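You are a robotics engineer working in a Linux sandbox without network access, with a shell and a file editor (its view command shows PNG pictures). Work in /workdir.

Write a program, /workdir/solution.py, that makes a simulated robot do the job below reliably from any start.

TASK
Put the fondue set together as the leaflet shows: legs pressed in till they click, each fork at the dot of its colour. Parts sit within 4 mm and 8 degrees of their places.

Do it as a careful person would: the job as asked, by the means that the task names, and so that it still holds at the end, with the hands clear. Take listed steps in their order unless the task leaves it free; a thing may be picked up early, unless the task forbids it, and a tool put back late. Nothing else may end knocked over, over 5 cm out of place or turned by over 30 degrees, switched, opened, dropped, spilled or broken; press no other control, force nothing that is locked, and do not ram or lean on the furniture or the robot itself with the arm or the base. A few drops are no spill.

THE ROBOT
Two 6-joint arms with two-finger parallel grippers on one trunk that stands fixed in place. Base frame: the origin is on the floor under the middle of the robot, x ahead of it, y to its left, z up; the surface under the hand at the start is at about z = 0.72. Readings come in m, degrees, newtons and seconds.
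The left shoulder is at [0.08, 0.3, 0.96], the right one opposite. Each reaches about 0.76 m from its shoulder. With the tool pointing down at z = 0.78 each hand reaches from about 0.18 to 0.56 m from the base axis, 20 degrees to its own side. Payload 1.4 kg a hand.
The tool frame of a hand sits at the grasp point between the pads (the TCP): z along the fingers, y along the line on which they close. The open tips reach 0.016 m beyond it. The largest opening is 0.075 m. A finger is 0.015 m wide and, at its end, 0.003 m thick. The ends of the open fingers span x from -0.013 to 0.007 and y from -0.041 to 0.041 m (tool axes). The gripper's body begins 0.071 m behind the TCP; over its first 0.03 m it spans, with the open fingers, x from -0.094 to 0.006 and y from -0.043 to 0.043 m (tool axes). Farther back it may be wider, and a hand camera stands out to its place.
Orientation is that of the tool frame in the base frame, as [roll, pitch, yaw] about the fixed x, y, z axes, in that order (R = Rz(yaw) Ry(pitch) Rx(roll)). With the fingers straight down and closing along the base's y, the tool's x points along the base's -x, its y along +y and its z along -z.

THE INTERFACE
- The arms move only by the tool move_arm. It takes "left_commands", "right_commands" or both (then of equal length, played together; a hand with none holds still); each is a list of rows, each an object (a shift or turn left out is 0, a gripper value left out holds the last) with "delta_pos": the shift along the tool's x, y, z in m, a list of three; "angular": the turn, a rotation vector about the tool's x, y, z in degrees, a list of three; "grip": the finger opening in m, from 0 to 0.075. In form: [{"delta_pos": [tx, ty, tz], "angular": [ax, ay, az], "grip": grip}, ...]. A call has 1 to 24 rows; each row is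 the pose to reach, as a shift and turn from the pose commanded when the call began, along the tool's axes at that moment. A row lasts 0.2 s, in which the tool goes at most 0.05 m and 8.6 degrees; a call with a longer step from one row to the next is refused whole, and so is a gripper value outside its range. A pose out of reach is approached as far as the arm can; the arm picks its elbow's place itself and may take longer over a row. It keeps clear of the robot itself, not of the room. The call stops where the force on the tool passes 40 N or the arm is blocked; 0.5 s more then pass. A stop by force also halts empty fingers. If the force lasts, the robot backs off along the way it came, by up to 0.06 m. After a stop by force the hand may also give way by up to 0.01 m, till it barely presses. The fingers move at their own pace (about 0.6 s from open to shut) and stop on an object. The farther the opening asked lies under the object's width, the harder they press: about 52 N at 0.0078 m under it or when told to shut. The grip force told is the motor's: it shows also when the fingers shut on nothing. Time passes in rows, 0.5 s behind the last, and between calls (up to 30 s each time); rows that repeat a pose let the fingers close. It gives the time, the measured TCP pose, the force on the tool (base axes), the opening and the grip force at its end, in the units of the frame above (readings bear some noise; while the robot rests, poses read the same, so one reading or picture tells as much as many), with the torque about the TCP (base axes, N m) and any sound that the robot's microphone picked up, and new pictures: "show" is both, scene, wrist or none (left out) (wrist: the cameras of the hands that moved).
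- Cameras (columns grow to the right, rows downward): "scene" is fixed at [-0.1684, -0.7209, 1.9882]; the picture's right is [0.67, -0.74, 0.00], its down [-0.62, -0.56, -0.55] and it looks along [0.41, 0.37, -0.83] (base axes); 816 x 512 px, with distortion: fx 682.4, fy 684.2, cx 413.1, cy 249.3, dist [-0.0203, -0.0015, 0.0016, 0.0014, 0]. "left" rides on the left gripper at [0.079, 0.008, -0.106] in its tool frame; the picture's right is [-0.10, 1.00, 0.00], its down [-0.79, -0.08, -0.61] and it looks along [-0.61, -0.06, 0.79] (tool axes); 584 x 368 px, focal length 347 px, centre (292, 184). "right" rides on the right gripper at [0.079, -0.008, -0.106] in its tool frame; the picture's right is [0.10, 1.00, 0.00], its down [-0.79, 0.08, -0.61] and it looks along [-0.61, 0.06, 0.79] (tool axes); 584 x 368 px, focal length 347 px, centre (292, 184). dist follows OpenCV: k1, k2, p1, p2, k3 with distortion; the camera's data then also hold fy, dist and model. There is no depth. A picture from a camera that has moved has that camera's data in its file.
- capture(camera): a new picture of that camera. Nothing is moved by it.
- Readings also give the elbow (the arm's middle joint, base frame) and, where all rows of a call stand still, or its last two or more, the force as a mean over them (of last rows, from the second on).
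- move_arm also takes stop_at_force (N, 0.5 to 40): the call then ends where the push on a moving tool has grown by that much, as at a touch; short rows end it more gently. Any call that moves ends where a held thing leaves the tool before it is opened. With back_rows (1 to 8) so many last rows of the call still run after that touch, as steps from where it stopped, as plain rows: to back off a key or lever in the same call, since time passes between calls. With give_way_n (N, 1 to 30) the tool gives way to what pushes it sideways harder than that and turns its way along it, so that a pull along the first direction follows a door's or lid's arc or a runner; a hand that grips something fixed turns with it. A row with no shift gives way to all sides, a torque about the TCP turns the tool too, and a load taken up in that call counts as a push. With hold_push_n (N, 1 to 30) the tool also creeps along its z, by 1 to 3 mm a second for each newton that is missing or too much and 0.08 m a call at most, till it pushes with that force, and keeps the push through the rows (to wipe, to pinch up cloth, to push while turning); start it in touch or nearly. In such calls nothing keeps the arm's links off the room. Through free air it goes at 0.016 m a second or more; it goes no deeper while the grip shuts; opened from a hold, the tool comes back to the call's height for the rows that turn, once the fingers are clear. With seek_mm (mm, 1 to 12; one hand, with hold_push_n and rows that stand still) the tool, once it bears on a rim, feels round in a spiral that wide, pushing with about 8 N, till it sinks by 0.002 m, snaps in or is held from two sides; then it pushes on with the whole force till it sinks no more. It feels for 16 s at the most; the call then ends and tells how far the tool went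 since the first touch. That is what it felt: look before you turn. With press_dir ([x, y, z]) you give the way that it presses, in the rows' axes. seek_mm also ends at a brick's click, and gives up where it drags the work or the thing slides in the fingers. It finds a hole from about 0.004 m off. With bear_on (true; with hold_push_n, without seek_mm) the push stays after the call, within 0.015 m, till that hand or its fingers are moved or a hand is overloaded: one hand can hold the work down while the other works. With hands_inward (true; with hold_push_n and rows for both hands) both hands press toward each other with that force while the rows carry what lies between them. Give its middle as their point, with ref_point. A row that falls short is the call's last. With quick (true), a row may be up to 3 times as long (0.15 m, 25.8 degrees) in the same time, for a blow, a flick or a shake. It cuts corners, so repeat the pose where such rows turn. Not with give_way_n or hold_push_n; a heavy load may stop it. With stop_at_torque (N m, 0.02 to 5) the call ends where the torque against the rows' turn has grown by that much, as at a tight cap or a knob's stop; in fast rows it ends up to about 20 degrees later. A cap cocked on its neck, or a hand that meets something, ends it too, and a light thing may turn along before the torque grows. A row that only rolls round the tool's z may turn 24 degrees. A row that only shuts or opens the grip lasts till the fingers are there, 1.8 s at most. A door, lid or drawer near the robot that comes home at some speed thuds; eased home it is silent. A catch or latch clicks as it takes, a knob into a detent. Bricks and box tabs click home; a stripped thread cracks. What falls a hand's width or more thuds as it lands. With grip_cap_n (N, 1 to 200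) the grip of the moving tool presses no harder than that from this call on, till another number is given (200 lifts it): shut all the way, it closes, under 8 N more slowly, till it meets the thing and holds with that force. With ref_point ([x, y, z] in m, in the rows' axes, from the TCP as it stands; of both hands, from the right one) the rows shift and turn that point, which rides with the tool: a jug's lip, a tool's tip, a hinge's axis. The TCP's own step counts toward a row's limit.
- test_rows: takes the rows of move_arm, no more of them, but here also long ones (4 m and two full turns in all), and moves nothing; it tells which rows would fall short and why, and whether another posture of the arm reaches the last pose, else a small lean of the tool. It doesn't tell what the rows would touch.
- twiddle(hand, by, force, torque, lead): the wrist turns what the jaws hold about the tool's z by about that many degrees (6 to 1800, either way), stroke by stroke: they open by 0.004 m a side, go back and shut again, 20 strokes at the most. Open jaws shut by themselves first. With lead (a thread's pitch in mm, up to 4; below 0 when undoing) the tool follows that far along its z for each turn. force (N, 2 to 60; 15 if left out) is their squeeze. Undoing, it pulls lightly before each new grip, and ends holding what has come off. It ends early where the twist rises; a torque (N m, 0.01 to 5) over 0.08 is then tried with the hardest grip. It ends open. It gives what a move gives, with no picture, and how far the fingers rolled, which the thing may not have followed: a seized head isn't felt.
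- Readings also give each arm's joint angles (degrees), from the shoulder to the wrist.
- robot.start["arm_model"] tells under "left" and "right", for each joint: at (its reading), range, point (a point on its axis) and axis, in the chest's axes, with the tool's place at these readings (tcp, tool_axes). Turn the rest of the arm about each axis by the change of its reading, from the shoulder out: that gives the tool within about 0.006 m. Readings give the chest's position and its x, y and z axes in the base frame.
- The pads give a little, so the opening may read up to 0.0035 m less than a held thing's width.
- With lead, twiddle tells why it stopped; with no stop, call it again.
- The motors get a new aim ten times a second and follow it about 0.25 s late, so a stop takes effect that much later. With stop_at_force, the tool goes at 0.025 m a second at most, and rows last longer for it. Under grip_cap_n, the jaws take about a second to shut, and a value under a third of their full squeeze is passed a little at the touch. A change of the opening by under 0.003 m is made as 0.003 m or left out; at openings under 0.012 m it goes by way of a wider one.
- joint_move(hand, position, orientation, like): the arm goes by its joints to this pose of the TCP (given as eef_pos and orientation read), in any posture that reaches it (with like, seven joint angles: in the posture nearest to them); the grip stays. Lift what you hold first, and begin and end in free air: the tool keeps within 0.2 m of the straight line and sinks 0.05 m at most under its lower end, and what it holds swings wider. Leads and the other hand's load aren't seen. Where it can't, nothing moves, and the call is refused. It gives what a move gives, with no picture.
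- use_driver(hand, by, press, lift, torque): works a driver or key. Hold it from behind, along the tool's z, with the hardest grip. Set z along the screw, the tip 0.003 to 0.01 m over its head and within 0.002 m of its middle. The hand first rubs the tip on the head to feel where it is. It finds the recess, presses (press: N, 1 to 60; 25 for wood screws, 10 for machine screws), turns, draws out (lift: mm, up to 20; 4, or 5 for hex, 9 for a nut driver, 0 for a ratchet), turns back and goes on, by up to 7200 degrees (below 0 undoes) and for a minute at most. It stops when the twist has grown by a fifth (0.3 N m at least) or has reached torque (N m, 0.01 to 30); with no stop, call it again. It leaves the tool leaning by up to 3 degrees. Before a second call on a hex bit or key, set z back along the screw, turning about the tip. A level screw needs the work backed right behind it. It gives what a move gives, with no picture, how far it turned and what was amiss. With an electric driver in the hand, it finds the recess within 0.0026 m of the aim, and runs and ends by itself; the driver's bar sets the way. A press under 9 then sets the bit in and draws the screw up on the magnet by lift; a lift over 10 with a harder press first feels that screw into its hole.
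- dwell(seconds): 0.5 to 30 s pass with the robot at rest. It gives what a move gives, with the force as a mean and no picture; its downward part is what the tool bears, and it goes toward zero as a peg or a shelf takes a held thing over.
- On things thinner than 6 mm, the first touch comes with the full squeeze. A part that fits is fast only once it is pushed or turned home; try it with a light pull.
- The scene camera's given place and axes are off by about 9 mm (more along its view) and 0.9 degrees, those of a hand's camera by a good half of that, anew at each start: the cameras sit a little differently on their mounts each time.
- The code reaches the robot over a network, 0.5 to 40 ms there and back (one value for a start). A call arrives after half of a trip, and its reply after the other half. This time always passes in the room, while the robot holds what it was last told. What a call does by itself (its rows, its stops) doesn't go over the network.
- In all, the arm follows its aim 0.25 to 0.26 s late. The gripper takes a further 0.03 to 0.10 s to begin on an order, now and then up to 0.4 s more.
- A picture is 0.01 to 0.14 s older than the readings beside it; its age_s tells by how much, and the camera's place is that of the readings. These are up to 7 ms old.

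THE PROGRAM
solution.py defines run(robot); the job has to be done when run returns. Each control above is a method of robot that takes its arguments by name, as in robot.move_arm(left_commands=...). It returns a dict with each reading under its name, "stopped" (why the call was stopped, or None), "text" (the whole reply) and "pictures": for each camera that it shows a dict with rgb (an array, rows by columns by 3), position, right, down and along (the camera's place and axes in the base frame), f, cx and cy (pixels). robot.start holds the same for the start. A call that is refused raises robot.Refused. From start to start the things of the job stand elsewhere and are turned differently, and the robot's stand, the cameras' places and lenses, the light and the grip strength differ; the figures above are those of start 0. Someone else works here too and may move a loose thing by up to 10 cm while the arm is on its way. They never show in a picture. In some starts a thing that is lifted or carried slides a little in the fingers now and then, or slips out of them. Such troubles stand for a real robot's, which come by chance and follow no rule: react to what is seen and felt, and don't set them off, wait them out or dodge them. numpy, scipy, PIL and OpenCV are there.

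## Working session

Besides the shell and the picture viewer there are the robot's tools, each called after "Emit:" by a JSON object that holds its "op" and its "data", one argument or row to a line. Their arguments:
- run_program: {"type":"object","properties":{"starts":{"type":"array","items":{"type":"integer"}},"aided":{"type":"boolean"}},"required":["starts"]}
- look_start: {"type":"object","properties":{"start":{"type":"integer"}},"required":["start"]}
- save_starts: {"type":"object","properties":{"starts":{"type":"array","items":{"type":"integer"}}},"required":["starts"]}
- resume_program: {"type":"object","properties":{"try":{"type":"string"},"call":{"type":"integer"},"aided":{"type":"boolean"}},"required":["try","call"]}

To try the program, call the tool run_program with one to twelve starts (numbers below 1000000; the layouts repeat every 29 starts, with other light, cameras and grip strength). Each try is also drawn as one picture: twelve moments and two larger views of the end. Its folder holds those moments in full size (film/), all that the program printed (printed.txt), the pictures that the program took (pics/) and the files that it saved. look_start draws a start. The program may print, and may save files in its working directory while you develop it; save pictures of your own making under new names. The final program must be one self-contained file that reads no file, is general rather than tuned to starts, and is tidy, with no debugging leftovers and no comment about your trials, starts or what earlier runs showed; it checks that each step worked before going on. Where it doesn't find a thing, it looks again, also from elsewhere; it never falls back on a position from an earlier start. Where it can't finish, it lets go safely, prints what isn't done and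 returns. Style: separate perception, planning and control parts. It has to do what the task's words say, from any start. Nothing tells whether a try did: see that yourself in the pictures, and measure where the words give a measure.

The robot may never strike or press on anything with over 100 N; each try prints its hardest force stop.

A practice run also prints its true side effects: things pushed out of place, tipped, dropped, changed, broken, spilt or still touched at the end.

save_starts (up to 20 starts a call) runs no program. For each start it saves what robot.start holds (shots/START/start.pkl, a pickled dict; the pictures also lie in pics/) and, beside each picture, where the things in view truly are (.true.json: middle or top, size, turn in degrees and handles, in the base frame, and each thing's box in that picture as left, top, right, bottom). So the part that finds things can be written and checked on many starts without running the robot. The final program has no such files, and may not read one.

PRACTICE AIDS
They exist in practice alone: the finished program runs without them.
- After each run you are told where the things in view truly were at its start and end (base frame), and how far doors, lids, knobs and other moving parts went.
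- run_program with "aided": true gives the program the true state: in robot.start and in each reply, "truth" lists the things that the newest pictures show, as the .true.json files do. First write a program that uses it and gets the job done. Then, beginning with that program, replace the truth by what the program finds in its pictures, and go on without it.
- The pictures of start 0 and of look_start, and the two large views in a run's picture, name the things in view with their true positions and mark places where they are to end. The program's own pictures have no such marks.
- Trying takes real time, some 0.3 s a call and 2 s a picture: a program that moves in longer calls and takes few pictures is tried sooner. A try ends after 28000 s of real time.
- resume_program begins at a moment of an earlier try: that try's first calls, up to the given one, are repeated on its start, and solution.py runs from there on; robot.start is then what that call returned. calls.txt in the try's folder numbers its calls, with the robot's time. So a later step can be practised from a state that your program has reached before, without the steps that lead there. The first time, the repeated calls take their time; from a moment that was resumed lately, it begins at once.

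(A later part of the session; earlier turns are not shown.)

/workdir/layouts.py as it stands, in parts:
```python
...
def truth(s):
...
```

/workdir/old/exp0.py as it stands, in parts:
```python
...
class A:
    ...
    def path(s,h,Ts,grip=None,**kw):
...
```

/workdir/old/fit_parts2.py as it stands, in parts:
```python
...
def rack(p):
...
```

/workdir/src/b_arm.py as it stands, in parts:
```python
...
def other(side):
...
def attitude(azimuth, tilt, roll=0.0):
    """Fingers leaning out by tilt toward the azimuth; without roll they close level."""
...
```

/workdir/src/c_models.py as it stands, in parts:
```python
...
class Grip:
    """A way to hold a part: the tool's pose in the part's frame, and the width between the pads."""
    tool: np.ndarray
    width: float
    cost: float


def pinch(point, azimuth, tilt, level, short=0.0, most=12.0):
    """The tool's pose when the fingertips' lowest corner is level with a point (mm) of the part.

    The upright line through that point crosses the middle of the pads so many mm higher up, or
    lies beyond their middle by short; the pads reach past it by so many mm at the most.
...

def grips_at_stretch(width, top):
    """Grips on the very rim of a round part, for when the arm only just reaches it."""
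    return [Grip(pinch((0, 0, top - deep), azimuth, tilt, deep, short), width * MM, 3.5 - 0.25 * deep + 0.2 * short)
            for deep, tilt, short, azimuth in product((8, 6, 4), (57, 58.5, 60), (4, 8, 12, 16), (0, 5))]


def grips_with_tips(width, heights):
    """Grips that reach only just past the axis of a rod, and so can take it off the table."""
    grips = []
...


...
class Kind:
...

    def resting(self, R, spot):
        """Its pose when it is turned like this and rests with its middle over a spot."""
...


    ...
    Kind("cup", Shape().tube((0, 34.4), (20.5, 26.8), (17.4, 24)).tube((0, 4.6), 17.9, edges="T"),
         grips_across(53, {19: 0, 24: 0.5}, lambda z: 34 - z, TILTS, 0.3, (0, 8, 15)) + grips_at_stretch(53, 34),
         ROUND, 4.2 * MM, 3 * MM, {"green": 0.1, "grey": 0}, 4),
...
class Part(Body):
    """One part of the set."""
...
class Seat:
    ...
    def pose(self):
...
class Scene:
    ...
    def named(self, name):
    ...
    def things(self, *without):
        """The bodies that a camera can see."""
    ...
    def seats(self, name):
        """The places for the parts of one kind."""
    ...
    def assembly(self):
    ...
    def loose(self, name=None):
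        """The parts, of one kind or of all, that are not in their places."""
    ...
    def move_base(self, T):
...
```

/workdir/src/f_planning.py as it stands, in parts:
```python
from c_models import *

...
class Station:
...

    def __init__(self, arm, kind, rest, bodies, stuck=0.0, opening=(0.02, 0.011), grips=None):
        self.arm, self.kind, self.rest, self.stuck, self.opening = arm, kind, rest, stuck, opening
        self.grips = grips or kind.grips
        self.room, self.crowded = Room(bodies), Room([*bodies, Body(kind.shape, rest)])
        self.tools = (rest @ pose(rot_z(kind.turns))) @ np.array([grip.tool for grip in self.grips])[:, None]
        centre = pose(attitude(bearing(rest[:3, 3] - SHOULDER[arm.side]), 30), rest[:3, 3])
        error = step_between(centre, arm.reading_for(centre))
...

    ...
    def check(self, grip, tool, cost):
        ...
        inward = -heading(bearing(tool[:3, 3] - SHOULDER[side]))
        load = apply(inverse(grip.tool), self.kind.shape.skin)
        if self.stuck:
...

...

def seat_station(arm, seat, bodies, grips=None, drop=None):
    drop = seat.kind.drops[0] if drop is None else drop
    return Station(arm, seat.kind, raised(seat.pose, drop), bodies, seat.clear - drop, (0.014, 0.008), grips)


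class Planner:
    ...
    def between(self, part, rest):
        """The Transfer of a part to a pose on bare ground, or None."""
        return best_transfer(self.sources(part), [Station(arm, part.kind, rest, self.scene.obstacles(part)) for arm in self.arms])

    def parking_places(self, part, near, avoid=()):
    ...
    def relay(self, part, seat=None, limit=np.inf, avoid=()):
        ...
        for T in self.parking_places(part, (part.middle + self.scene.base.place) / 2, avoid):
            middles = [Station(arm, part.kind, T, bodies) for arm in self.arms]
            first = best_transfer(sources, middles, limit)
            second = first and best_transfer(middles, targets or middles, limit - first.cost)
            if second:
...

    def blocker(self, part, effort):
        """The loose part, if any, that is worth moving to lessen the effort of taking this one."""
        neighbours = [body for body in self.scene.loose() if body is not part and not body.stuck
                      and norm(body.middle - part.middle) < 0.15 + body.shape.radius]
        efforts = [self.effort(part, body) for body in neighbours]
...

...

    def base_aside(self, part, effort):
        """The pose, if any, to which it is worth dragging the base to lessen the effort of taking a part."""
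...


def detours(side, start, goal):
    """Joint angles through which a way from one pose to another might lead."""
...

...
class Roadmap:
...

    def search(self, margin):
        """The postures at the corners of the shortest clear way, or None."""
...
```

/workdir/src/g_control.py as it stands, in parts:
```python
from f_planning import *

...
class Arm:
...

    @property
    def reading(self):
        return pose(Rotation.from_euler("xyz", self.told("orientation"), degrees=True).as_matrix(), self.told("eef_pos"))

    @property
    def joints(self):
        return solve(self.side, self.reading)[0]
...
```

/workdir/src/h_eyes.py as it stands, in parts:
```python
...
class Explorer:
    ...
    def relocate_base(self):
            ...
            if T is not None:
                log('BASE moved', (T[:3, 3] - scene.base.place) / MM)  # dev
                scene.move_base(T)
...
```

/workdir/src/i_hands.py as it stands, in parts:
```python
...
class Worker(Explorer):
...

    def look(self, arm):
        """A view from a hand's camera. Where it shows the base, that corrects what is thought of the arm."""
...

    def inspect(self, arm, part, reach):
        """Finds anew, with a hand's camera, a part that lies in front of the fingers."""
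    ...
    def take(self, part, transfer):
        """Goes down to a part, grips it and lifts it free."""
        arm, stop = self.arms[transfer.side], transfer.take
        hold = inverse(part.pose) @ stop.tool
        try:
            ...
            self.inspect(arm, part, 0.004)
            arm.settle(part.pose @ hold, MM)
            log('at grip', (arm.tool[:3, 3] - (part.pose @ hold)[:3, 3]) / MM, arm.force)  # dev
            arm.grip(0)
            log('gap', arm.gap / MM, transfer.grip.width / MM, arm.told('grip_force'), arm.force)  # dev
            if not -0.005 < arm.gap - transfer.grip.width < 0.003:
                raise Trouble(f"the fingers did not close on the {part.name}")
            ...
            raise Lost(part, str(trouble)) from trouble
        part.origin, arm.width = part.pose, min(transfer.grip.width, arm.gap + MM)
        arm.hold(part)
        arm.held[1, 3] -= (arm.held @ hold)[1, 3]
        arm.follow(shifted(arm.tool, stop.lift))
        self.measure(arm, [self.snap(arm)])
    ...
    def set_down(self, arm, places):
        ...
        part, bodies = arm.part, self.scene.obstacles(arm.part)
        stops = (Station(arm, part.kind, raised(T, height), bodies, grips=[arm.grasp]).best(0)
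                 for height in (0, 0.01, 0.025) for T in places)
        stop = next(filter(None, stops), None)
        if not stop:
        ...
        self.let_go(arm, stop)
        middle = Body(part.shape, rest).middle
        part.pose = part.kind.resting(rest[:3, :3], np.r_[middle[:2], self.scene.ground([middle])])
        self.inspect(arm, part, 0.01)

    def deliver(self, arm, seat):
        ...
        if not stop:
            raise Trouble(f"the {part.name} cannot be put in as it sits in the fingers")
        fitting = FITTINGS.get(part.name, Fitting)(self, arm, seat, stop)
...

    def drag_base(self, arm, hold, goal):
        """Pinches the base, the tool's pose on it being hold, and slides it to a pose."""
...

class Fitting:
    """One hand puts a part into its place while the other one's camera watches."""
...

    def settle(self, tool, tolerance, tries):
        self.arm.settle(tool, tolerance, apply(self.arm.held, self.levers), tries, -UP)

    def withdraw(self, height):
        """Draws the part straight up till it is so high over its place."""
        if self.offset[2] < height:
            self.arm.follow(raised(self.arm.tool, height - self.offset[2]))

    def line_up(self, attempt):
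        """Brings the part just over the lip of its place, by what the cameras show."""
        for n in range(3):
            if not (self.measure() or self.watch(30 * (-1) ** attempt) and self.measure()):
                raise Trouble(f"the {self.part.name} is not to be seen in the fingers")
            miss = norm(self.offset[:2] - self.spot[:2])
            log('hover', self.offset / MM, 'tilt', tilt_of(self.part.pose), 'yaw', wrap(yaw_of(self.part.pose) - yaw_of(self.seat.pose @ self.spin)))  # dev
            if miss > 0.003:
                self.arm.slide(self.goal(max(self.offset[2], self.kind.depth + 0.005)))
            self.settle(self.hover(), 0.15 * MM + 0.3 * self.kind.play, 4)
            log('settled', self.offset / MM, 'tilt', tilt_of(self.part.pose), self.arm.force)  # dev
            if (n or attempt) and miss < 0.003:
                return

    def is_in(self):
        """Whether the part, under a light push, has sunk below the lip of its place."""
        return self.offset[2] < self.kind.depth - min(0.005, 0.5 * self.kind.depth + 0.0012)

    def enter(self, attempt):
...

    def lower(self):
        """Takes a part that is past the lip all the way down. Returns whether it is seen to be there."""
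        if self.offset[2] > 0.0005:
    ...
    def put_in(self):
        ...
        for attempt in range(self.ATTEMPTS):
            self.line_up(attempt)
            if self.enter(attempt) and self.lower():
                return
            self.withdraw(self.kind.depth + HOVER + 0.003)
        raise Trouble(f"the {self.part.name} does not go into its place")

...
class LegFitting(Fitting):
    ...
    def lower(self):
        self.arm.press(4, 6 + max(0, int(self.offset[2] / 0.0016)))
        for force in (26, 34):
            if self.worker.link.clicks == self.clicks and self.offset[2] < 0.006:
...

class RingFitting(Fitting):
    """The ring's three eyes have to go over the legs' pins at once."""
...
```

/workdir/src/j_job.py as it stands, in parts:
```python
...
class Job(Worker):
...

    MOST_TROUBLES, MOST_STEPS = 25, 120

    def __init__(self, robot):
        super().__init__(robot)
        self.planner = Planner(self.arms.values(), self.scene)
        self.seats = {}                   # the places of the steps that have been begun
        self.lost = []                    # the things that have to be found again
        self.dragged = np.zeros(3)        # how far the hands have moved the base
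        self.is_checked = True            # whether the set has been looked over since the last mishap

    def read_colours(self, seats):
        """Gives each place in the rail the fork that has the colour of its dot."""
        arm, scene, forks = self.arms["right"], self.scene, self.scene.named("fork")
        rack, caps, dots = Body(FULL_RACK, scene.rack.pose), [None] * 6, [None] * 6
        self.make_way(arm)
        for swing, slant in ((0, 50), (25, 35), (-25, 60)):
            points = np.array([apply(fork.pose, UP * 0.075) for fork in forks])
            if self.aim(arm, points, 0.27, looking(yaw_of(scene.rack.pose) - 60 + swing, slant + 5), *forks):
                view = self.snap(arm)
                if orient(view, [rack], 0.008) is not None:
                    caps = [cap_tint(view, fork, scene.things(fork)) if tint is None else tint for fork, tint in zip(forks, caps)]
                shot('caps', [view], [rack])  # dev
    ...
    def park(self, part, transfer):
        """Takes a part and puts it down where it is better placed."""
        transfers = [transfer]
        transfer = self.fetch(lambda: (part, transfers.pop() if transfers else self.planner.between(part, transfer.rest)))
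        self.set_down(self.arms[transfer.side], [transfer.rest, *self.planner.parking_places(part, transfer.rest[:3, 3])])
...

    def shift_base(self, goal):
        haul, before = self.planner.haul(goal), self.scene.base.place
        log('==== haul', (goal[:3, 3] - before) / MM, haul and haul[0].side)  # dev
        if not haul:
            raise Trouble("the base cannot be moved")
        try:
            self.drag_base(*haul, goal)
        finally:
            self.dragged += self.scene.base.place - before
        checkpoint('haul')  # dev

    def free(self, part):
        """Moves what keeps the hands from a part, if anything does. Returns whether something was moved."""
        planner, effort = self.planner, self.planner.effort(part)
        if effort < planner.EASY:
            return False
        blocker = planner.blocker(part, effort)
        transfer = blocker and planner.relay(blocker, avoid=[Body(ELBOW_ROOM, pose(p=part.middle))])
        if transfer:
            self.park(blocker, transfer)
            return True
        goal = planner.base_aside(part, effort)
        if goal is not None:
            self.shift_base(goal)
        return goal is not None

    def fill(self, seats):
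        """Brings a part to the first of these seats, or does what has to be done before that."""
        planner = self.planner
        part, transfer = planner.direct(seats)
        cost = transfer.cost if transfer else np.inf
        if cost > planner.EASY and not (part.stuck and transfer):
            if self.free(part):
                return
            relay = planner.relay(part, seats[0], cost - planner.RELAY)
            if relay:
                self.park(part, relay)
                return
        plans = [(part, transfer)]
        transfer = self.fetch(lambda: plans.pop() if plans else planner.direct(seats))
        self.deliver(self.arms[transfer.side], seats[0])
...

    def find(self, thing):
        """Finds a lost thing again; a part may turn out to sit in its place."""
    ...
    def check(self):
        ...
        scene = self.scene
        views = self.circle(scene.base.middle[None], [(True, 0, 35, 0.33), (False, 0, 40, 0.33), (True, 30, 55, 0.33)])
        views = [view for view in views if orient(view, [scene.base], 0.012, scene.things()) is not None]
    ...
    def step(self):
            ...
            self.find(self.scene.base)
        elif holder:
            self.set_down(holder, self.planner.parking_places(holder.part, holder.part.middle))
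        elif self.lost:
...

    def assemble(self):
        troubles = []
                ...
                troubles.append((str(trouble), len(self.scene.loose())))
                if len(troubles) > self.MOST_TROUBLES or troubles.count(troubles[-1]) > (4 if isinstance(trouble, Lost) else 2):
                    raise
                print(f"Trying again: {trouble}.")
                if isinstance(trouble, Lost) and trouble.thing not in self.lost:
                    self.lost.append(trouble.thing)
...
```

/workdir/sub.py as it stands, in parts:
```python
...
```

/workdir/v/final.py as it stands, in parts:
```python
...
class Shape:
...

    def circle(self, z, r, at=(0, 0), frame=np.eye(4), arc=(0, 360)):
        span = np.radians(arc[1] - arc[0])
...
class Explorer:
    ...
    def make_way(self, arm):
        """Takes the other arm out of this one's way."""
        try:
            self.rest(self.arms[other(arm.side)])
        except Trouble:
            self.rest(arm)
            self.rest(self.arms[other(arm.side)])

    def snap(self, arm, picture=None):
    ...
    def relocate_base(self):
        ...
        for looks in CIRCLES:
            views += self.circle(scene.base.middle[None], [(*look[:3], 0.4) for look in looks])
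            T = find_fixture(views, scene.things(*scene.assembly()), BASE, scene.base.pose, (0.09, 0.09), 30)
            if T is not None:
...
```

```bash
cd /workdir && python3 - <<'E'
from sub import *
# ---- grips at stretch
between('c_models','def grips_at_stretch','def grips_with_tips','''def grips_at_stretch(width, top):
    """Grips on the very rim of a round part, for when the arm only just reaches it; short ones may squeeze it out."""
    return [Grip(pinch((0, 0, top - deep), azimuth, tilt, deep, short), width * MM,
                 3.5 - 0.25 * deep + 0.2 * short + 0.15 * max(0, short - 1.15 * deep) ** 2)
            for deep, tilt, short, azimuth in product((8, 6, 4), (57, 58.5, 60), (4, 8, 11, 14), (0, 5))]


''')
# ---- eyes
sub('h_eyes','''        """Takes the other arm out of this one's way."""
        try:
            self.rest(self.arms[other(arm.side)])
        except Trouble:
            self.rest(arm)
            self.rest(self.arms[other(arm.side)])
''','''        """Takes the other arm out of this one's way, unless it holds something."""
        neighbour = self.arms[other(arm.side)]
        if not neighbour.part:
            try:
                self.rest(neighbour)
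            except Trouble:
                self.rest(arm)
                self.rest(neighbour)
''')
between('h_eyes','    def circle(self','    def search(self','''    def circle(self, points, looks, *without):
        """Views of some points: rows of whether the nearer free hand looks, swing, slant and distance."""
        middle, views = points.mean(0), []
        arms = sorted((arm for arm in self.arms.values() if not arm.part), key=lambda arm: norm(middle - SHOULDER[arm.side]))
        for is_near, swing, slant, distance in looks:
            arm = arms[0 if is_near else -1]
            self.make_way(arm)
            if self.aim(arm, points, distance, looking(bearing(middle - SHOULDER[arm.side]) + swing, slant), *without):
                views.append(self.snap(arm))
        return views

''')
sub('h_eyes','''[(*look[:3], 0.4) for look in looks])
            T = find_fixture(views, scene.things(*scene.assembly()), BASE, scene.base.pose, (0.09, 0.09), 30)''','''[(*look[:3], 0.38) for look in looks], *scene.assembly())
            T = find_fixture(views, scene.things(*scene.assembly()), BASE, scene.base.pose, (0.09, 0.09), 30)
            shot('base', views, [scene.base.at(scene.base.pose if T is None else T)], scene.things(*scene.assembly()))  # dev''')
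sub('h_eyes',"log('BASE moved', (T[:3, 3] - scene.base.place) / MM)","log('BASE moved', (T[:3, 3] - scene.base.place) / MM, yaw_of(T) - yaw_of(scene.base.pose), 'at', T[:3, 3] / MM, yaw_of(T))")
# ---- hands
between('i_hands','    def look(self, arm):','    def inspect(self','''    def __init__(self, robot):
        super().__init__(robot)
        self.doubts = 0           # how many looks in a row have not shown the base where it should be

    def look(self, arm):
        """A view from a hand's camera. Where it shows the base, that corrects what is thought of the arm."""
        scene, view = self.scene, self.snap(arm)
        if any(orient(view, anchors, 0.006, scene.things()) is not None for anchors in (scene.assembly(), [scene.base])):
            self.doubts = 0
            arm.set_bias(step_between(arm.calibration.truth(arm.reading), view.pose @ inverse(arm.mount)))
        elif support([view], scene.base, scene.things())[1] > 120:
            shot('nobase', [view], scene.assembly(), scene.things())  # dev
            log('DOUBT', arm.side)  # dev
            self.doubts += 1
            if self.doubts % 2 == 0:
                raise Lost(scene.base, "the base is not where it was")
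        return view

''')
sub('i_hands','''            arm.settle(part.pose @ hold, MM)
            log('at grip', (arm.tool[:3, 3] - (part.pose @ hold)[:3, 3]) / MM, arm.force)  # dev
''','''            arm.settle(part.pose @ hold, MM)
            log('at grip', (arm.tool[:3, 3] - (part.pose @ hold)[:3, 3]) / MM, arm.force)  # dev
            if arm.miss(part.pose @ hold) > 0.005:
                raise Trouble(f"the fingers do not get to the {part.name}")
''')
sub('i_hands','''        stops = (Station(arm, part.kind, raised(T, height), bodies, grips=[arm.grasp]).best(0)
                 for height in (0, 0.01, 0.025) for T in places)
''','''        slopes = (0, 7, 14, 22, 32) if part.kind.is_rod else (0,)     # a rod may have to be leant on its lower end
        stops = (Station(arm, part.kind, raised(sloped(part.kind, T, slope), height), bodies, grips=[arm.grasp]).best(0)
                 for height in (0, 0.01, 0.025) for slope in slopes for T in places)
''')
sub('i_hands','''        middle = Body(part.shape, rest).middle
        part.pose = part.kind.resting(rest[:3, :3], np.r_[middle[:2], self.scene.ground([middle])])
''','''        middle = Body(part.shape, rest).middle
        level = align(rest[:3, 2], rest[:3, 2] * (1, 1, 0)) if part.kind.is_rod else np.eye(3)
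        part.pose = part.kind.resting(level @ rest[:3, :3], np.r_[middle[:2], self.scene.ground([middle])])
''')
sub('f_planning','def seat_station(','''def sloped(kind, T, slope):
    """The pose of a part that lies at T, once it is lifted by so many degrees about its lower end."""
    foot, R = apply(T, UP * kind.shape.bounds[0, 2]), turn(np.cross(T[:3, 2], UP) * slope)
    return pose(R, foot - R @ foot) @ T


def seat_station(''')
sub('i_hands','raise Trouble(f"the {part.name} cannot be put in as','raise Misheld(f"the {part.name} cannot be put in as')
sub('i_hands','raise Trouble(f"the {self.part.name} does not go into','raise Misheld(f"the {self.part.name} does not go into')
between('i_hands','    def drag_base(self','class Fitting:','''    def drag_base(self, arm, hold, way):
        """Pinches the base, the tool's pose on it being hold, and slides it by this way."""
        base, back = self.scene.base, pose(p=(0, 0, -0.04))
        self.make_way(arm)
        arm.grip(0.04)
        self.go(arm, base.pose @ hold @ back)
        self.look(arm)
        try:
            arm.follow(base.pose @ hold)
            arm.settle(base.pose @ hold, MM)
            arm.grip(0)
            if arm.gap < 0.008:
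                raise Trouble("the fingers did not close on the base")
            hold = inverse(base.pose) @ arm.tool
            arm.drag_along(way)
            log('dragged', (arm.tool[:3, 3] - (base.pose @ hold)[:3, 3] - way) / MM, arm.force, arm.gap / MM)  # dev
            self.scene.move_base(arm.tool @ inverse(hold))
        finally:
            arm.grip(0.04)
            log('released', (arm.tool[:3, 3] - (base.pose @ hold)[:3, 3]) / MM, arm.force)  # dev
            arm.slide(arm.tool @ back)


''')
sub('i_hands','''    def settle(self, tool, tolerance, tries):
        self.arm.settle(''','''    def settle(self, tool, tolerance, tries):
        return self.arm.settle(''')
between('i_hands','    def line_up(self, attempt):','    def is_in(self):','''    def line_up(self, attempt):
        """Brings the part just over the lip of its place, by what the cameras show. Returns whether it is there."""
        for n in range(4):
            if not (self.measure() or self.watch(30 * (-1) ** attempt) and self.measure()):
                raise Trouble(f"the {self.part.name} is not to be seen in the fingers")
            miss = norm(self.offset[:2] - self.spot[:2])
            log('hover', self.offset / MM, 'tilt', tilt_of(self.part.pose), 'yaw', wrap(yaw_of(self.part.pose) - yaw_of(self.seat.pose @ self.spin)))  # dev
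            if miss > 0.003:
                self.withdraw(self.kind.depth + 0.004)
                self.arm.slide(self.goal(max(self.offset[2], self.kind.depth + 0.005 + miss / 3)))
            if miss < 0.008 and not self.settle(self.hover(), 0.15 * MM + 0.3 * self.kind.play, 4):
                self.withdraw(self.kind.depth + 0.012)
            elif (n or attempt) and miss < (0.003 if n < 2 else 0.005):
                log('settled', self.offset / MM, 'tilt', tilt_of(self.part.pose), self.arm.force)  # dev
                return True
        return False

''')
sub('i_hands','''            self.line_up(attempt)
            if self.enter(attempt) and self.lower():''','''            if self.line_up(attempt) and self.enter(attempt) and self.lower():''')
sub('i_hands','''        if self.offset[2] < height:
            self.arm.follow(''','''        if self.offset[2] < height - MM:
            self.arm.follow(''')
sub('i_hands','for force in (26, 34):','for force in (26, 30):')
between('i_hands','''    def lower(self):
        self.arm.follow(raised(self.arm.tool, self.kind.depth - 0.025''','class RingFitting','''    def sink(self, height):
        """Lets the fork down, under a light push, till it is so high over its place. Returns whether it got there."""
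        while self.offset[2] > height:
            before = self.offset[2]
            self.arm.press(3, 5 + min(4, int((before - height) / 0.004)))
            log('sunk', self.offset / MM, 'tilt', tilt_of(self.part.pose), self.arm.force)  # dev
            if self.offset[2] > height:
                if before - self.offset[2] < 0.004:
                    return False
                self.arm.slide(self.goal(self.offset[2]))
        return True

    def lower(self):
        if not (self.sink(self.kind.depth - 0.03) and self.measure()):
            return False
        mouth = self.seat.pose[:3, 3] - self.part.place
        log('in hole', np.cross(mouth, self.part.pose[:3, 2]) / MM, 'tilt', tilt_of(self.part.pose))  # dev
        if norm(np.cross(mouth, self.part.pose[:3, 2])) > 0.005:
            return False
        self.arm.slide(self.goal(self.offset[2]))
        self.sink(0.002)
        is_seen = self.worker.measure(self.arm, self.views())
        log('down', self.offset / MM, 'tilt', tilt_of(self.part.pose))  # dev
        return is_seen and norm(self.part.place - self.seat.pose[:3, 3]) < 0.008


''')
# ---- job
between('j_job','        self.dragged = np.zeros(3)','    def read_colours','''        self.errands = []                 # the place for the part in hand, once for each try that is left
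        self.shut_in = []                 # the parts for which the base has been dragged aside
        self.dragged = np.zeros(3)        # how far the hands have moved the base
        self.pushes = 0                   # how often they have tried to push it back
        self.is_checked = True            # whether the finished set has been looked over

''')
between('j_job','    def shift_base(self','    def find(self, thing)','''    def shift_base(self, goal):
        haul, before = self.planner.haul(goal), self.scene.base.place
        log('==== haul', (goal[:3, 3] - before) / MM, haul and (haul[0].side, haul[1][:3, 3] / MM, 180 - tilt_of(haul[1])))  # dev
        self.lost.append(self.scene.base)
        self.drag_base(*haul, goal[:3, 3] - before)
        self.dragged += self.scene.base.place - before
        checkpoint('haul')  # dev

    def drag_base_aside(self, part):
        """Moves the base if it keeps the hands from a part. Returns whether it was moved."""
        goal = self.planner.base_aside(part)
        if goal is not None:
            self.shut_in = [part, *(waiting for waiting in self.shut_in if waiting is not part)]
            self.shift_base(goal)
        return goal is not None

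    def bring_out(self, part):
        """Parks a part for which the base has made way, so that the base can go back."""
        if not self.drag_base_aside(part):
            home = Body(BASE_BULK, shifted(self.scene.base.pose, -self.dragged))
            relay = self.planner.relay(part, self.scene.seats(part.name)[0] if not STEPS[part.name][0] else None, avoid=[home])
            if relay:
                self.park(part, relay)
            self.shut_in.remove(part)

    def push_base_back(self):
        """Slides the base back to about where it stood, as far as there is room."""
        self.pushes += 1
        for rest in (0.008, 0.02, 0.03):
            goal = shifted(self.scene.base.pose, unit(self.dragged) * rest - self.dragged)
            if self.planner.haul(goal):
                return self.shift_base(goal)

    def free(self, part):
        """Moves what keeps the hands from a part, if anything does. Returns whether something was moved."""
        blocker = self.planner.blocker(part)
        transfer = blocker and self.planner.relay(blocker, avoid=[Body(ELBOW_ROOM, pose(p=part.middle))])
        if transfer:
            self.park(blocker, transfer)
        return bool(transfer) or self.drag_base_aside(part)

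    def fill(self, seats):
        """Takes up a part for the first of these seats, or does what has to be done before that."""
        planner = self.planner
        is_first_leg = seats[0].kind.name == "leg" and len(seats) == seats[0].kind.count
        if is_first_leg and any(self.drag_base_aside(part) for part in self.scene.loose() if not part.stuck):
            return            # the base is best dragged by an empty socket
        part, transfer = planner.direct(seats)
        cost = transfer.cost if transfer else np.inf
        if cost > planner.EASY and not (part.stuck and transfer):
            if self.free(part):
                return
            relay = planner.relay(part, seats[0], cost - planner.RELAY)
            if relay:
                self.park(part, relay)
                return
        plans, self.errands = [(part, transfer)], [seats[0]] * 3
        self.fetch(lambda: plans.pop() if plans else planner.direct(seats))

''')
sub('j_job','''        transfers = [transfer]
''','''        transfers, self.errands = [transfer], []
''')
sub('j_job','''[(True, 0, 35, 0.33), (False, 0, 40, 0.33), (True, 30, 55, 0.33)])''','''[(True, 0, 35, 0.33), (False, 0, 40, 0.33), (True, 30, 55, 0.33)],
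                            *scene.assembly())''')
between('j_job','        elif holder:\n','    def assemble(self)','''        elif holder and self.errands:
            self.deliver(holder, self.errands.pop())
            self.is_checked = bool(self.scene.loose())
            checkpoint(self.scene.assembly()[-1].name and 'placed')  # dev
        elif holder:
            self.set_down(holder, self.planner.parking_places(holder.part, holder.part.middle))
        elif self.lost:
            self.find(self.lost[0])
        elif self.shut_in:
            self.bring_out(self.shut_in[0])
        elif norm(self.dragged) > 0.035 and self.pushes < 3:
            self.push_base_back()
        elif not self.is_checked:
            self.check()
        elif self.open_seats():
            self.fill(self.open_seats())
        else:
            return False
        return True

''')
sub('j_job',"checkpoint(self.scene.assembly()[-1].name and 'placed')","checkpoint('placed')")
sub('j_job','(4 if isinstance(trouble, Lost) else 2)','(4 if isinstance(trouble, Lost) else 3)')
sub('j_job','''                if isinstance(trouble, Lost) and''','''                if isinstance(trouble, Misheld):
                    self.errands = []
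                if isinstance(trouble, Lost) and''')
sub('j_job','MOST_TROUBLES, MOST_STEPS = 25, 120','MOST_TROUBLES, MOST_STEPS = 25, 200')
# ---- planner
sub('f_planning','''    def blocker(self, part, effort):
        """The loose part, if any, that is worth moving to lessen the effort of taking this one."""
        neighbours = [body for body in self.scene.loose() if body is not part and not body.stuck
''','''    def blocker(self, part):
        """The loose part, if any, that is worth moving to lessen the effort of taking this one."""
        effort = self.effort(part)
        neighbours = [body for body in self.scene.loose() if effort > self.EASY and body is not part and not body.stuck
''')
between('f_planning','    def base_aside(self','def detours(','''    def base_aside(self, part):
        """The pose, if any, to which it is worth dragging the base to lessen the effort of taking a part."""
        scene, start, effort = self.scene, self.scene.base.pose, self.effort(part)
        if effort < self.EASY:
            return None
        least, best = self.effort(part, *scene.assembly()), (effort - self.RELAY, None)
        shifts = lattice((0.12, 0.06, 0), (0.02, 0.02, 1))
        for shift in sorted(shifts[shifts[:, 0] <= 0], key=norm)[1:]:
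            goal = shifted(start, shift + unit(shift) * 0.01)      # a little farther, since it will not stop just there
            if least + 10 * norm(shift) < best[0] and self.haul(goal):
                scene.move_base(shifted(start, shift))
                best = min(best, (self.effort(part) + 10 * norm(shift), goal), key=lambda b: b[0])
                scene.move_base(start)
        return best[1]


''')
E
cat > sim.py <<'E'
import os;os.environ['OMP_NUM_THREADS']='1'
import sys,time;sys.path.insert(0,'/workdir/src')
from j_job import *
from layouts import truth
np.set_printoptions(precision=3,suppress=True,linewidth=170)
class Rob:
    def __init__(s):
        s.start={}
        for side in SIDES:
            out=-30*SIGN[side];T=pose(attitude(out,20),SHOULDER[side]+heading(out)*.3+UP*.07)
            s.start.update({side+'_eef_pos':T[:3,3],side+'_orientation':Rotation.from_matrix(T[:3,:3]).as_euler('xyz',degrees=True),side+'_finger_gap':.075})
def world(s):
    j=Job(Rob());sc=j.scene;T=truth(s)
    o=[t for t in T if t[0]=='orange fork'][0][1];sc.rack=Body(RACK_SHAPE,pose(p=(o[0]+.09,o[1]-.003,MAT)),'rack')
    for n,c,yaw,tilt in T:
        if n=='base': sc.base=Body(BASE,pose(rot_z(yaw+90),(c[0],c[1],MAT)),'base')
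        elif 'fork' not in n:
            k=KINDS[n];R=rot_z(yaw-90 if n=='pot' else yaw+90)
            if tilt: R=rot_y(tilt if c[0]>.4 else -tilt)@R
            m=k.shape.bounds.mean(0) if n!='ring' else [0,0,.006]
            sc.parts.append(Part(k,pose(R,np.array(c)-R@m)))
    for x,y in ((.45,.2),(.55,.2)):
        if len(sc.named('cup'))<4: sc.parts.append(Part(KINDS['cup'],pose(p=(x,y,MAT))))
    if not sc.named('snuffer'): sc.parts.append(Part(KINDS['snuffer'],pose(p=(.28,-.27,MAT))))
    H=sc.rack.pose@pose(p=HOLDERS_AT);sc.holders=[Body(HOLDER,H@T,'holder') for T in HOLDERS_IN_ROW]
    sc.parts+=[Part(KINDS['leg'],h.pose) for h in sc.holders]+[Part(KINDS['fork'],sc.rack.pose@T) for T in FORKS_IN_RACK]
    sc.leaflet=Body(LEAFLET,sc.rack.pose@pose(p=(.32,.16,TABLE-MAT)),'leaflet')
    return j
def simulate(j):
    sc=j.scene;out=[]
    def fetch(plan):
        part,tr=plan()
        if not tr: raise Trouble('no way '+part.name)
        j.arms[tr.side].part=part;j.last=tr;return tr
    def set_down(arm,places): out.append(f'park {arm.part.name} {j.last.cost:.1f}/{j.last.grip.cost:.1f} {(places[0][:2,3]*1000).round()}');arm.part.pose=places[0];arm.part=None
    def deliver(arm,seat):
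        if j.last.cost>2.2: out.append(f'{arm.part.name} {j.last.cost:.1f}')
        arm.part.pose,arm.part.seat=seat.pose,seat;arm.part=None
    def drag(arm,hold,way): out.append(f'haul {(way[:2]*1000).round()} by {(hold[:3,3]*1000).round()} {180-tilt_of(hold):.0f}');sc.move_base(shifted(sc.base.pose,way))
    def colours(seats):
        for seat,k in zip(seats,[2,4,1,5,0,3]): seat.wants=sc.named('fork')[k]
    j.fetch,j.set_down,j.deliver,j.drag_base,j.read_colours,j.check,j.relocate_base=fetch,set_down,deliver,drag,colours,lambda:setattr(j,'is_checked',True),lambda:0
    import j_job;j_job.log=lambda *a:0
    try:
        for _ in range(90):
            if not j.step(): break
        else: out.append('LOOP')
    except Trouble as e: out.append(f'FAIL {e}')
    return ' | '.join(out)+f' {(j.dragged*1000).round()}'
if __name__=='__main__':
  for s in map(int,sys.argv[1:]):
    t=time.time();r=simulate(world(s));print(s,f'{time.time()-t:.0f}s',r,flush=True)
E
(python3 sim.py 3 19 23 14 > v/s1.txt 2>&1 &); python3 sim.py 24 28 26 27; sleep 5; cat v/s1.txt
```

```text
24 29s haul [  0. -50.] by [-55.  62.  38.] 25 | park cup 13.1/10.8 [490. 130.] | haul [ 0. 42.] by [-55.  62.  38.] 25 [ 0. -8.  0.]
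28 50s haul [-110.    0.] by [49.  6. 37.] 40 | park cup 1.8/1.3 [ 460. -300.] | haul [102.   0.] by [49.  6. 37.] 40 [-8.  0.  0.]
26 32s burner 4.3 [0. 0. 0.]
27 30s  [0. 0. 0.]
3 32s cover 6.9 | snuffer 2.4 [0. 0. 0.]
19 28s haul [-90.   0.] by [45. -3. 37.] 40 | park burner 1.4/0.9 [520. 200.] | haul [82.  0.] by [45. -3. 37.] 40 [-8.  0.  0.]
23 33s park cup 0.2/0.1 [400. 145.] | cup 8.0 [0. 0. 0.]
14 36s burner 2.8 [0. 0. 0.]
```

```bash
cd /workdir && cat > d9.py <<'E'
from sim import *
import j_job
def upto(j,name):
    sc=j.scene
    for n in STEPS:
        if n==name: break
        seats=sc.seats(n);j.seats[n]=seats
        for p,s in zip(sc.named(n),seats): p.pose,p.seat=s.pose,s
def table(s,step,name,k):
    j=world(s);upto(j,step);sc=j.scene;P=j.planner;part=sc.named(name)[k];start=sc.base.pose
    print(s,name,part.place,'effort',P.effort(part),'least',P.effort(part,*sc.assembly()))
    for dx in (0,-20,-40,-60,-80,-100,-120):
        row=[]
        for dy in (-60,-40,-20,0,20,40,60):
            g=shifted(start,np.array([dx,dy,0])*MM);h=P.haul(g) if dx or dy else 1
            sc.move_base(g);e=P.effort(part);sc.move_base(start)
            row.append(f"{e:5.1f}{'*' if h else ' '}")
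        print(dx,*row,flush=True)
if sys.argv[1]=='a': table(3,'cover','cover',0);table(26,'burner','burner',0)
else: table(24,'leg','cup',2)
E
(python3 d9.py a > v/s1.txt 2>&1 &) ; python3 d9.py b; sleep 25; cat v/s1.txt
```

```text
24 cup [0.738 0.013 0.72 ] effort inf least 13.038224300860046
0  13.0*  13.0*   inf*   inf*   inf*   inf    inf 
-20  13.0*  13.0*  20.5*   inf*   inf*   inf    inf 
-40  13.0*  13.0*  20.5*   inf*   inf*   inf    inf 
-60  13.0*  13.0*  13.1*  13.2*  20.7*  20.8   20.8 
-80  13.0*  13.0*  13.0*  13.0*  13.0*  13.0   13.0 
-100  13.0*  13.0*  13.0*  13.0*  13.0*  13.0   13.0 
-120  13.0*  13.0*  13.0*  13.0*  13.0*  13.0   13.0 
3 cover [ 0.682 -0.043  0.72 ] effort 6.846888326467151 least 1.492668978941234
0   6.2*   6.2*   6.5*   6.8*   6.8*   6.8*   6.8 
-20   2.4*   2.4*   2.4*   2.4*   2.4*   2.4*   2.4 
-40   1.8    1.8    1.8    1.8    1.8    1.8    1.8 
-60   1.5    1.5    1.5    1.5    1.5    1.5    1.5 
-80   1.5    1.5    1.5    1.5    1.5    1.5    1.5 
-100   1.5    1.5    1.5    1.5    1.5    1.5    1.5 
-120   1.5    1.5    1.5    1.5    1.5    1.5    1.5 
26 burner [ 0.652 -0.081  0.72 ] effort 4.320927443305116 least 0.5169224365794904
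0   4.3    4.3    4.3    4.3*   4.3*   3.4*   1.2 
-20   1.2    1.2    1.2    1.2    1.2    1.0    1.0 
-40   1.0    1.0    1.0    1.0    1.0    1.0    0.8 
-60   0.8    0.8    0.8    0.8    0.8    0.8    0.8 
-80   0.6    0.6    0.6    0.6    0.6    0.6    0.6 
-100   0.5    0.5    0.5    0.5    0.5    0.5    0.5 
-120   0.5    0.5    0.5    0.5    0.5    0.5    0.5 
```

```bash
cd /workdir && python3 - <<'E'
from sub import *
sub('c_models','''    width: float
    cost: float

''','''    width: float
    cost: float
    shut: np.ndarray = None       # the tool's pose in the part's frame once the pads have turned the part

    def __post_init__(self):
        self.shut = self.tool if self.shut is None else self.shut

''')
between('c_models','def grips_at_stretch','def grips_with_tips','''def grips_at_stretch(radius, top, flare):
    """Grips on the near wall of a cup that the arm only just reaches. They tip it up as they shut."""
    def tool(lean, roll, deep):
        R = attitude(0, lean, roll)
        above = rot_y(-lean)[:, 0] * 0.5 * deep * np.tan(np.radians(lean - flare))
        return pose(R, ((-radius, 0, top) - R @ (-4, 0, 15.6 - deep) - above) * MM)

    return [Grip(tool(lean, roll, 11), 6 * MM, 0.06 * lean - 0.5, tool(flare, roll, 11 / np.cos(np.radians(lean - flare))))
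            for lean, roll in product((40, 45, 50, 55, 60), (90, -90))]


''')
sub('c_models','0.3, (0, 8, 15)) + grips_at_stretch(53, 34),','0.3, (0, 8)) + grips_at_stretch(25.4, 34.4, 10.4),')
between('f_planning','    def __init__(self, arm, kind, rest, bodies, stuck','        centre = pose(attitude(bearing(rest','''    def __init__(self, arm, kind, rest, bodies, stuck=0.0, opening=(0.02, 0.011), grips=None):
        self.arm, self.kind, self.rest, self.stuck, self.opening = arm, kind, rest, stuck, opening
        self.grips = grips or kind.grips
        self.room, self.crowded = Room(bodies), Room([*bodies, Body(kind.shape, rest)])
        self.tools = (rest @ pose(rot_z(kind.turns))) @ np.array([grip.tool for grip in self.grips])[:, None]
''')
sub('f_planning','load = apply(inverse(grip.tool), self.kind.shape.skin)','load = apply(inverse(grip.shut), self.kind.shape.skin)')
sub('f_planning','seat.clear - drop, (0.014, 0.008), grips)','seat.clear - drop, (0.014, 0.008), grips or seat.kind.holds)')
sub('f_planning','''        return best_transfer(self.sources(part), [Station(arm, part.kind, rest, self.scene.obstacles(part)) for arm in self.arms])
''','''        return best_transfer(self.sources(part), self.stations(part, rest, part.kind.holds))

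    def stations(self, part, rest, grips):
        return [Station(arm, part.kind, rest, self.scene.obstacles(part), grips=grips) for arm in self.arms]
''')
sub('f_planning','''            middles = [Station(arm, part.kind, T, bodies) for arm in self.arms]
            first = best_transfer(sources, middles, limit)
''','''            middles = self.stations(part, T, part.kind.grips)
            first = best_transfer(sources, self.stations(part, T, part.kind.holds), limit)
''')
sub('c_models','''    def resting(self, R, spot):''','''    @property
    def holds(self):
        """Its grips as they are once the fingers have shut."""
        return [Grip(grip.shut, grip.width, grip.cost) for grip in self.grips]

    def resting(self, R, spot):''')
sub('i_hands','''            if not -0.005 < arm.gap - transfer.grip.width < 0.003:''','''            if not max(0.3 * grip.width, grip.width - 0.005) < arm.gap < grip.width + 0.003:''')
sub('i_hands','''        arm, stop = self.arms[transfer.side], transfer.take
        hold =''','''        arm, stop, grip = self.arms[transfer.side], transfer.take, transfer.grip
        hold =''')
sub('i_hands','''        part.origin, arm.width = part.pose, min(transfer.grip.width, arm.gap + MM)
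        arm.hold(part)
        arm.held[1, 3] -= (arm.held @ hold)[1, 3]
''','''        part.origin, part.pose = part.pose, part.pose @ hold @ inverse(grip.shut)
        arm.width = min(grip.width, arm.gap + MM)
        arm.hold(part)
        arm.held[1, 3] -= (arm.held @ grip.shut)[1, 3]
''')
sub('f_planning','''            goal = shifted(start, shift + unit(shift) * 0.01)      # a little farther, since it will not stop just there
            if least + 10 * norm(shift) < best[0] and self.haul(goal):
                scene.move_base(shifted(start, shift))
                best = min(best, (self.effort(part) + 10 * norm(shift), goal), key=lambda b: b[0])
                scene.move_base(start)
        return best[1]
''','''            if least + 10 * norm(shift) < best[0] and self.haul(shifted(start, shift)):
                scene.move_base(shifted(start, shift))
                best = min(best, (self.effort(part) + 10 * norm(shift), shift), key=lambda b: b[0])
                scene.move_base(start)
        spares = () if best[1] is None else (0.012, 0.006, 0)         # it will not stop just where it should
        return next(filter(self.haul, (shifted(start, best[1] + unit(best[1]) * spare) for spare in spares)), None)
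''')
E
sed -i "s/out.append(f'{arm.part.name} {j.last.cost:.1f}')/out.append(f'{arm.part.name} {j.last.cost:.1f}\/{j.last.grip.cost:.1f} w{j.last.grip.width*1000:.0f} l{180-tilt_of(j.last.take.tool):.0f}')/; s/{j.last.grip.cost:.1f} {(places/{j.last.grip.cost:.1f} w{j.last.grip.width*1000:.0f} l{180-tilt_of(j.last.take.tool):.0f} {(places/" sim.py
(python3 sim.py 3 23 16 27 8 > v/s1.txt 2>&1 &); python3 sim.py 24 28 26 1 21; sleep 15; cat v/s1.txt
```

```text
24 19s haul [-71. -24.] by [49.  6. 37.] 40 | park cup 3.2/2.5 w6 l50 [520. 186.] | haul [64. 21.] by [49.  6. 37.] 40 [-8. -3.  0.]
28 23s haul [-112.    0.] by [49.  6. 37.] 40 | park cup 1.7/1.3 w53 l43 [ 460. -300.] | haul [104.   0.] by [49.  6. 37.] 40 [-8.  0.  0.]
26 18s burner 4.3/3.1 w52 l45 [0. 0. 0.]
1 17s  [0. 0. 0.]
21 14s  [0. 0. 0.]
3 26s haul [-20.   0.] by [45. -3. 37.] 40 | park cover 2.4/1.4 w60 l50 [310. 220.] | snuffer 2.4/1.9 w15 l8 [-20.   0.   0.]
23 23s cup 3.3/2.5 w6 l50 [0. 0. 0.]
16 18s  [0. 0. 0.]
27 18s  [0. 0. 0.]
8 18s haul [-28.  28.] by [-55.  62.  38.] 25 | park burner 0.7/0.5 w52 l31 [490. 153.] | haul [ 23. -23.] by [-55.  62.  38.] 25 [-6.  6.  0.]
```

```bash
cd /workdir; ./lg 024_start82 CHECKPOINT | head -6; cat src/devcfg.py; cat > src/devcfg.py <<'E'
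RESUME='/workdir/runs/024_start82/ck_195.pkl'
STOP=None
def patch(j):
    j.doubts=0;j.errands=[];j.shut_in=[];j.pushes=0
    import j_job
    step=j.step
    class S:
        def __call__(s):
            if any(p.seat for p in j.scene.named('leg')): raise SystemExit
            return step()
    type(j).step0=type(j).step
    def step2(self):
        if any(p.seat for p in self.scene.named('leg')): raise SystemExit
        return self.step0()
    type(j).step=step2
E
python3 -c "
import sys;sys.path.insert(0,'src');import j_job"
```

```text
[48] CHECKPOINT survey cpu 51 t 112
[79] CHECKPOINT burner cpu 56 t 152
[116] CHECKPOINT tin cpu 63 t 199
[156] CHECKPOINT cover cpu 75 t 262
[195] CHECKPOINT snuffer cpu 82 t 310
[235] CHECKPOINT leg cpu 90 t 368
RESUME=None
STOP=None
```

Emit:
{"op": "resume_program", "data": {
  "try": "024_start82",
  "call": 195
}}

```text
start 82: the program ran to its end; ended at 480 s after 98 calls; force stops 0; side effects: none; picture: runs/025_start82/film.png
truly, at the start (base frame, m): fondue base middle [0.485, -0.06, 0.799], turned -90.0 degrees; fondue burner middle [0.688, -0.282, 0.74], turned 10.0 degrees; fuel tin middle [0.293, -0.2, 0.744], turned -2.0 degrees; burner cover middle [0.52, -0.26, 0.742], turned -90.0 degrees; flame snuffer middle [0.43, -0.26, 0.742], turned -90.0 degrees; pot ring middle [0.392, -0.375, 0.736], turned -90.0 degrees; fondue pot middle [0.388, 0.307, 0.767], turned 101.0 degrees; splash guard middle [0.57, -0.38, 0.741], turned -90.0 degrees; sauce cup middle [0.318, 0.14, 0.746], turned 141.0 degrees; sauce cup middle [0.401, 0.155, 0.746], turned 165.0 degrees; sauce cup middle [0.738, 0.013, 0.737], turned 40.0 degrees; sauce cup middle [0.654, 0.135, 0.746], turned -157.0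 degrees; red fondue fork middle [0.463, -0.487, 0.835], turned -90.0 degrees; orange fondue fork middle [0.355, -0.487, 0.835], turned -90.0 degrees; yellow fondue fork middle [0.535, -0.487, 0.835], turned -90.0 degrees; green fondue fork middle [0.391, -0.487, 0.835], turned -90.0 degrees
truly, at the end (base frame, m): fondue base middle [0.462, -0.059, 0.799], turned -82.0 degrees; fondue burner middle [0.444, -0.061, 0.762], turned 47.0 degrees; burner cover middle [0.445, -0.061, 0.782], turned -51.0 degrees; flame snuffer middle [0.444, -0.061, 0.803], turned -62.0 degrees; pot ring middle [0.392, -0.375, 0.736], turned -90.0 degrees; fondue pot middle [0.388, 0.307, 0.767], turned 101.0 degrees; splash guard middle [0.57, -0.38, 0.741], turned -90.0 degrees; sauce cup middle [0.318, 0.14, 0.746], turned 141.0 degrees; sauce cup middle [0.401, 0.155, 0.746], turned 165.0 degrees; sauce cup middle [0.521, 0.182, 0.746], turned 140.0 degrees; sauce cup middle [0.654, 0.135, 0.746], turned -157.0 degrees; red fondue fork middle [0.463, -0.487, 0.835], turned -90.0 degrees; orange fondue fork middle [0.355, -0.487, 0.835], turned -90.0 degrees; yellow fondue fork middle [0.535, -0.487, 0.835], turned -90.0 degrees; green fondue fork middle [0.391, -0.487, 0.835], turned -90.0 degrees; blue fondue fork middle [0.499, -0.487, 0.835], turned -90.0 degrees
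```

```bash
cd /workdir; ./lg 025_start82 "." 160 | head -70; ls runs/025_start82/shots
```

```text
[195] ==== haul [-71.4,-23.8,0.0] ('right', array([-55.7936582 , -61.48414223,  37.56280192]), np.float64(25.0))
[205] drag [-13.4,-4.1,0.9] [6.4,3.4,-1.7] None
[206] drag [-43.4,-16.3,1.1] [5.0,1.4,-2.3] None
[207] drag [-67.9,-23.5,1.2] [4.1,2.0,-3.9] None
[208] dragged [4.3,-1.4,1.1] [1.1,0.6,-2.8] 20.90
[209] released [-0.5,0.8,1.8] [-0.1,-0.9,-1.2]
[211] CHECKPOINT haul cpu 7 t 341
[217] BASE moved [-0.9,0.4,0.0] 1.71 at [419.5,-86.3,729.0] 0.43
[217] ==== cup left 2.95 from [738.7,14.2,720.6] lean 46.47 grip [-31.3,4.0,35.0] open 26.00
[222] inspect cup 0.82 moved [-0.2,0.4,0.2] tilt 0.66
[224] inspect cup 0.79 moved [-0.2,-0.7,-0.2] tilt 0.38
[227] at grip [-0.3,0.1,-1.3] [4.4,-1.6,-2.3]
[228] gap 4.30 6.00 54.10 [-1.2,0.9,-0.7]
[230] measure 1 0.80 slid [1.3,0.1,3.1] [-2.7,2.5,0.4]
[230] set down cup [519.9,183.7,729.0] 0.00
[233] measure 1 0.78 slid [0.3,-0.6,0.1] [0.7,0.3,0.0]
[239] inspect cup 0.78 moved [-0.2,-0.9,2.4] tilt 0.62
[240] CHECKPOINT park cpu 14 t 390
[240] ==== haul [57.8,23.5,0.0] ('right', array([-55.7936582 , -61.48414223,  37.56280192]), np.float64(25.0))
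[248] drag [2.9,0.5,1.2] [-7.4,-1.6,0.1] None
[249] drag [27.4,7.4,3.3] [-3.8,-3.7,-6.2] None
[250] drag [46.9,19.0,3.2] [-5.7,-5.0,-5.6] None
[251] drag [56.6,23.3,2.7] [-4.6,-3.2,-5.7] None
[252] dragged [-3.8,0.0,5.5] [3.9,1.9,-10.6] 20.20
[253] released [9.6,5.3,11.9] [1.2,-0.1,-0.6]
[255] CHECKPOINT haul cpu 15 t 417
[261] BASE moved [-9.4,4.6,0.0] 7.29 at [462.4,-58.9,729.0] 7.90
[261] ==== leg left 0.14 from [630.3,262.2,729.0] lean 30.00 grip [-4.9,0.0,61.3] open 31.40
[265] inspect leg 0.75 moved [-1.0,0.6,1.4] tilt 0.08
[268] inspect leg 0.74 moved [-1.0,1.4,0.9] tilt 0.47
[269] at grip [-0.6,-0.4,-0.6] [-0.3,0.4,2.2]
[270] gap 11.00 11.40 53.40 [-0.7,-0.4,0.0]
[272] measure 1 0.74 slid [5.6,0.2,-3.5] [-0.3,10.3,0.2]
[277] measure 2 0.67 slid [-7.3,-0.3,5.5] [0.1,-9.3,-0.3]
[277] hover [6.9,-2.1,28.3] tilt 9.12 yaw 0.40
[281] measure 2 0.55 slid [-0.2,-0.1,-0.1] [-0.0,-1.0,-0.2]
[281] hover [0.1,-1.3,17.5] tilt 0.90 yaw 0.11
[283] settled [0.3,0.1,17.2] tilt 0.03 [0.7,-1.0,0.1]
[284] pecked [0.2,-0.3,0.5] tilt 0.16 [-1.6,1.1,8.1]
[286] clicked 26 [-1.3,-0.2,-4.4] tilt 0.45 [-10.3,7.2,25.5] ['heard: snap']
[292] PLACED leg 0.70 [-0.1,-0.4,0.7] tilt 0.58 yaw -40.00
[293] CHECKPOINT placed cpu 26 t 480
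0217_base.pkl
0222_inspect.pkl
0224_inspect.pkl
0230_measure.pkl
0233_measure.pkl
0239_inspect.pkl
0261_base.pkl
0265_inspect.pkl
0268_inspect.pkl
0272_measure.pkl
0277_measure.pkl
0281_measure.pkl
0292_placed.pkl
```

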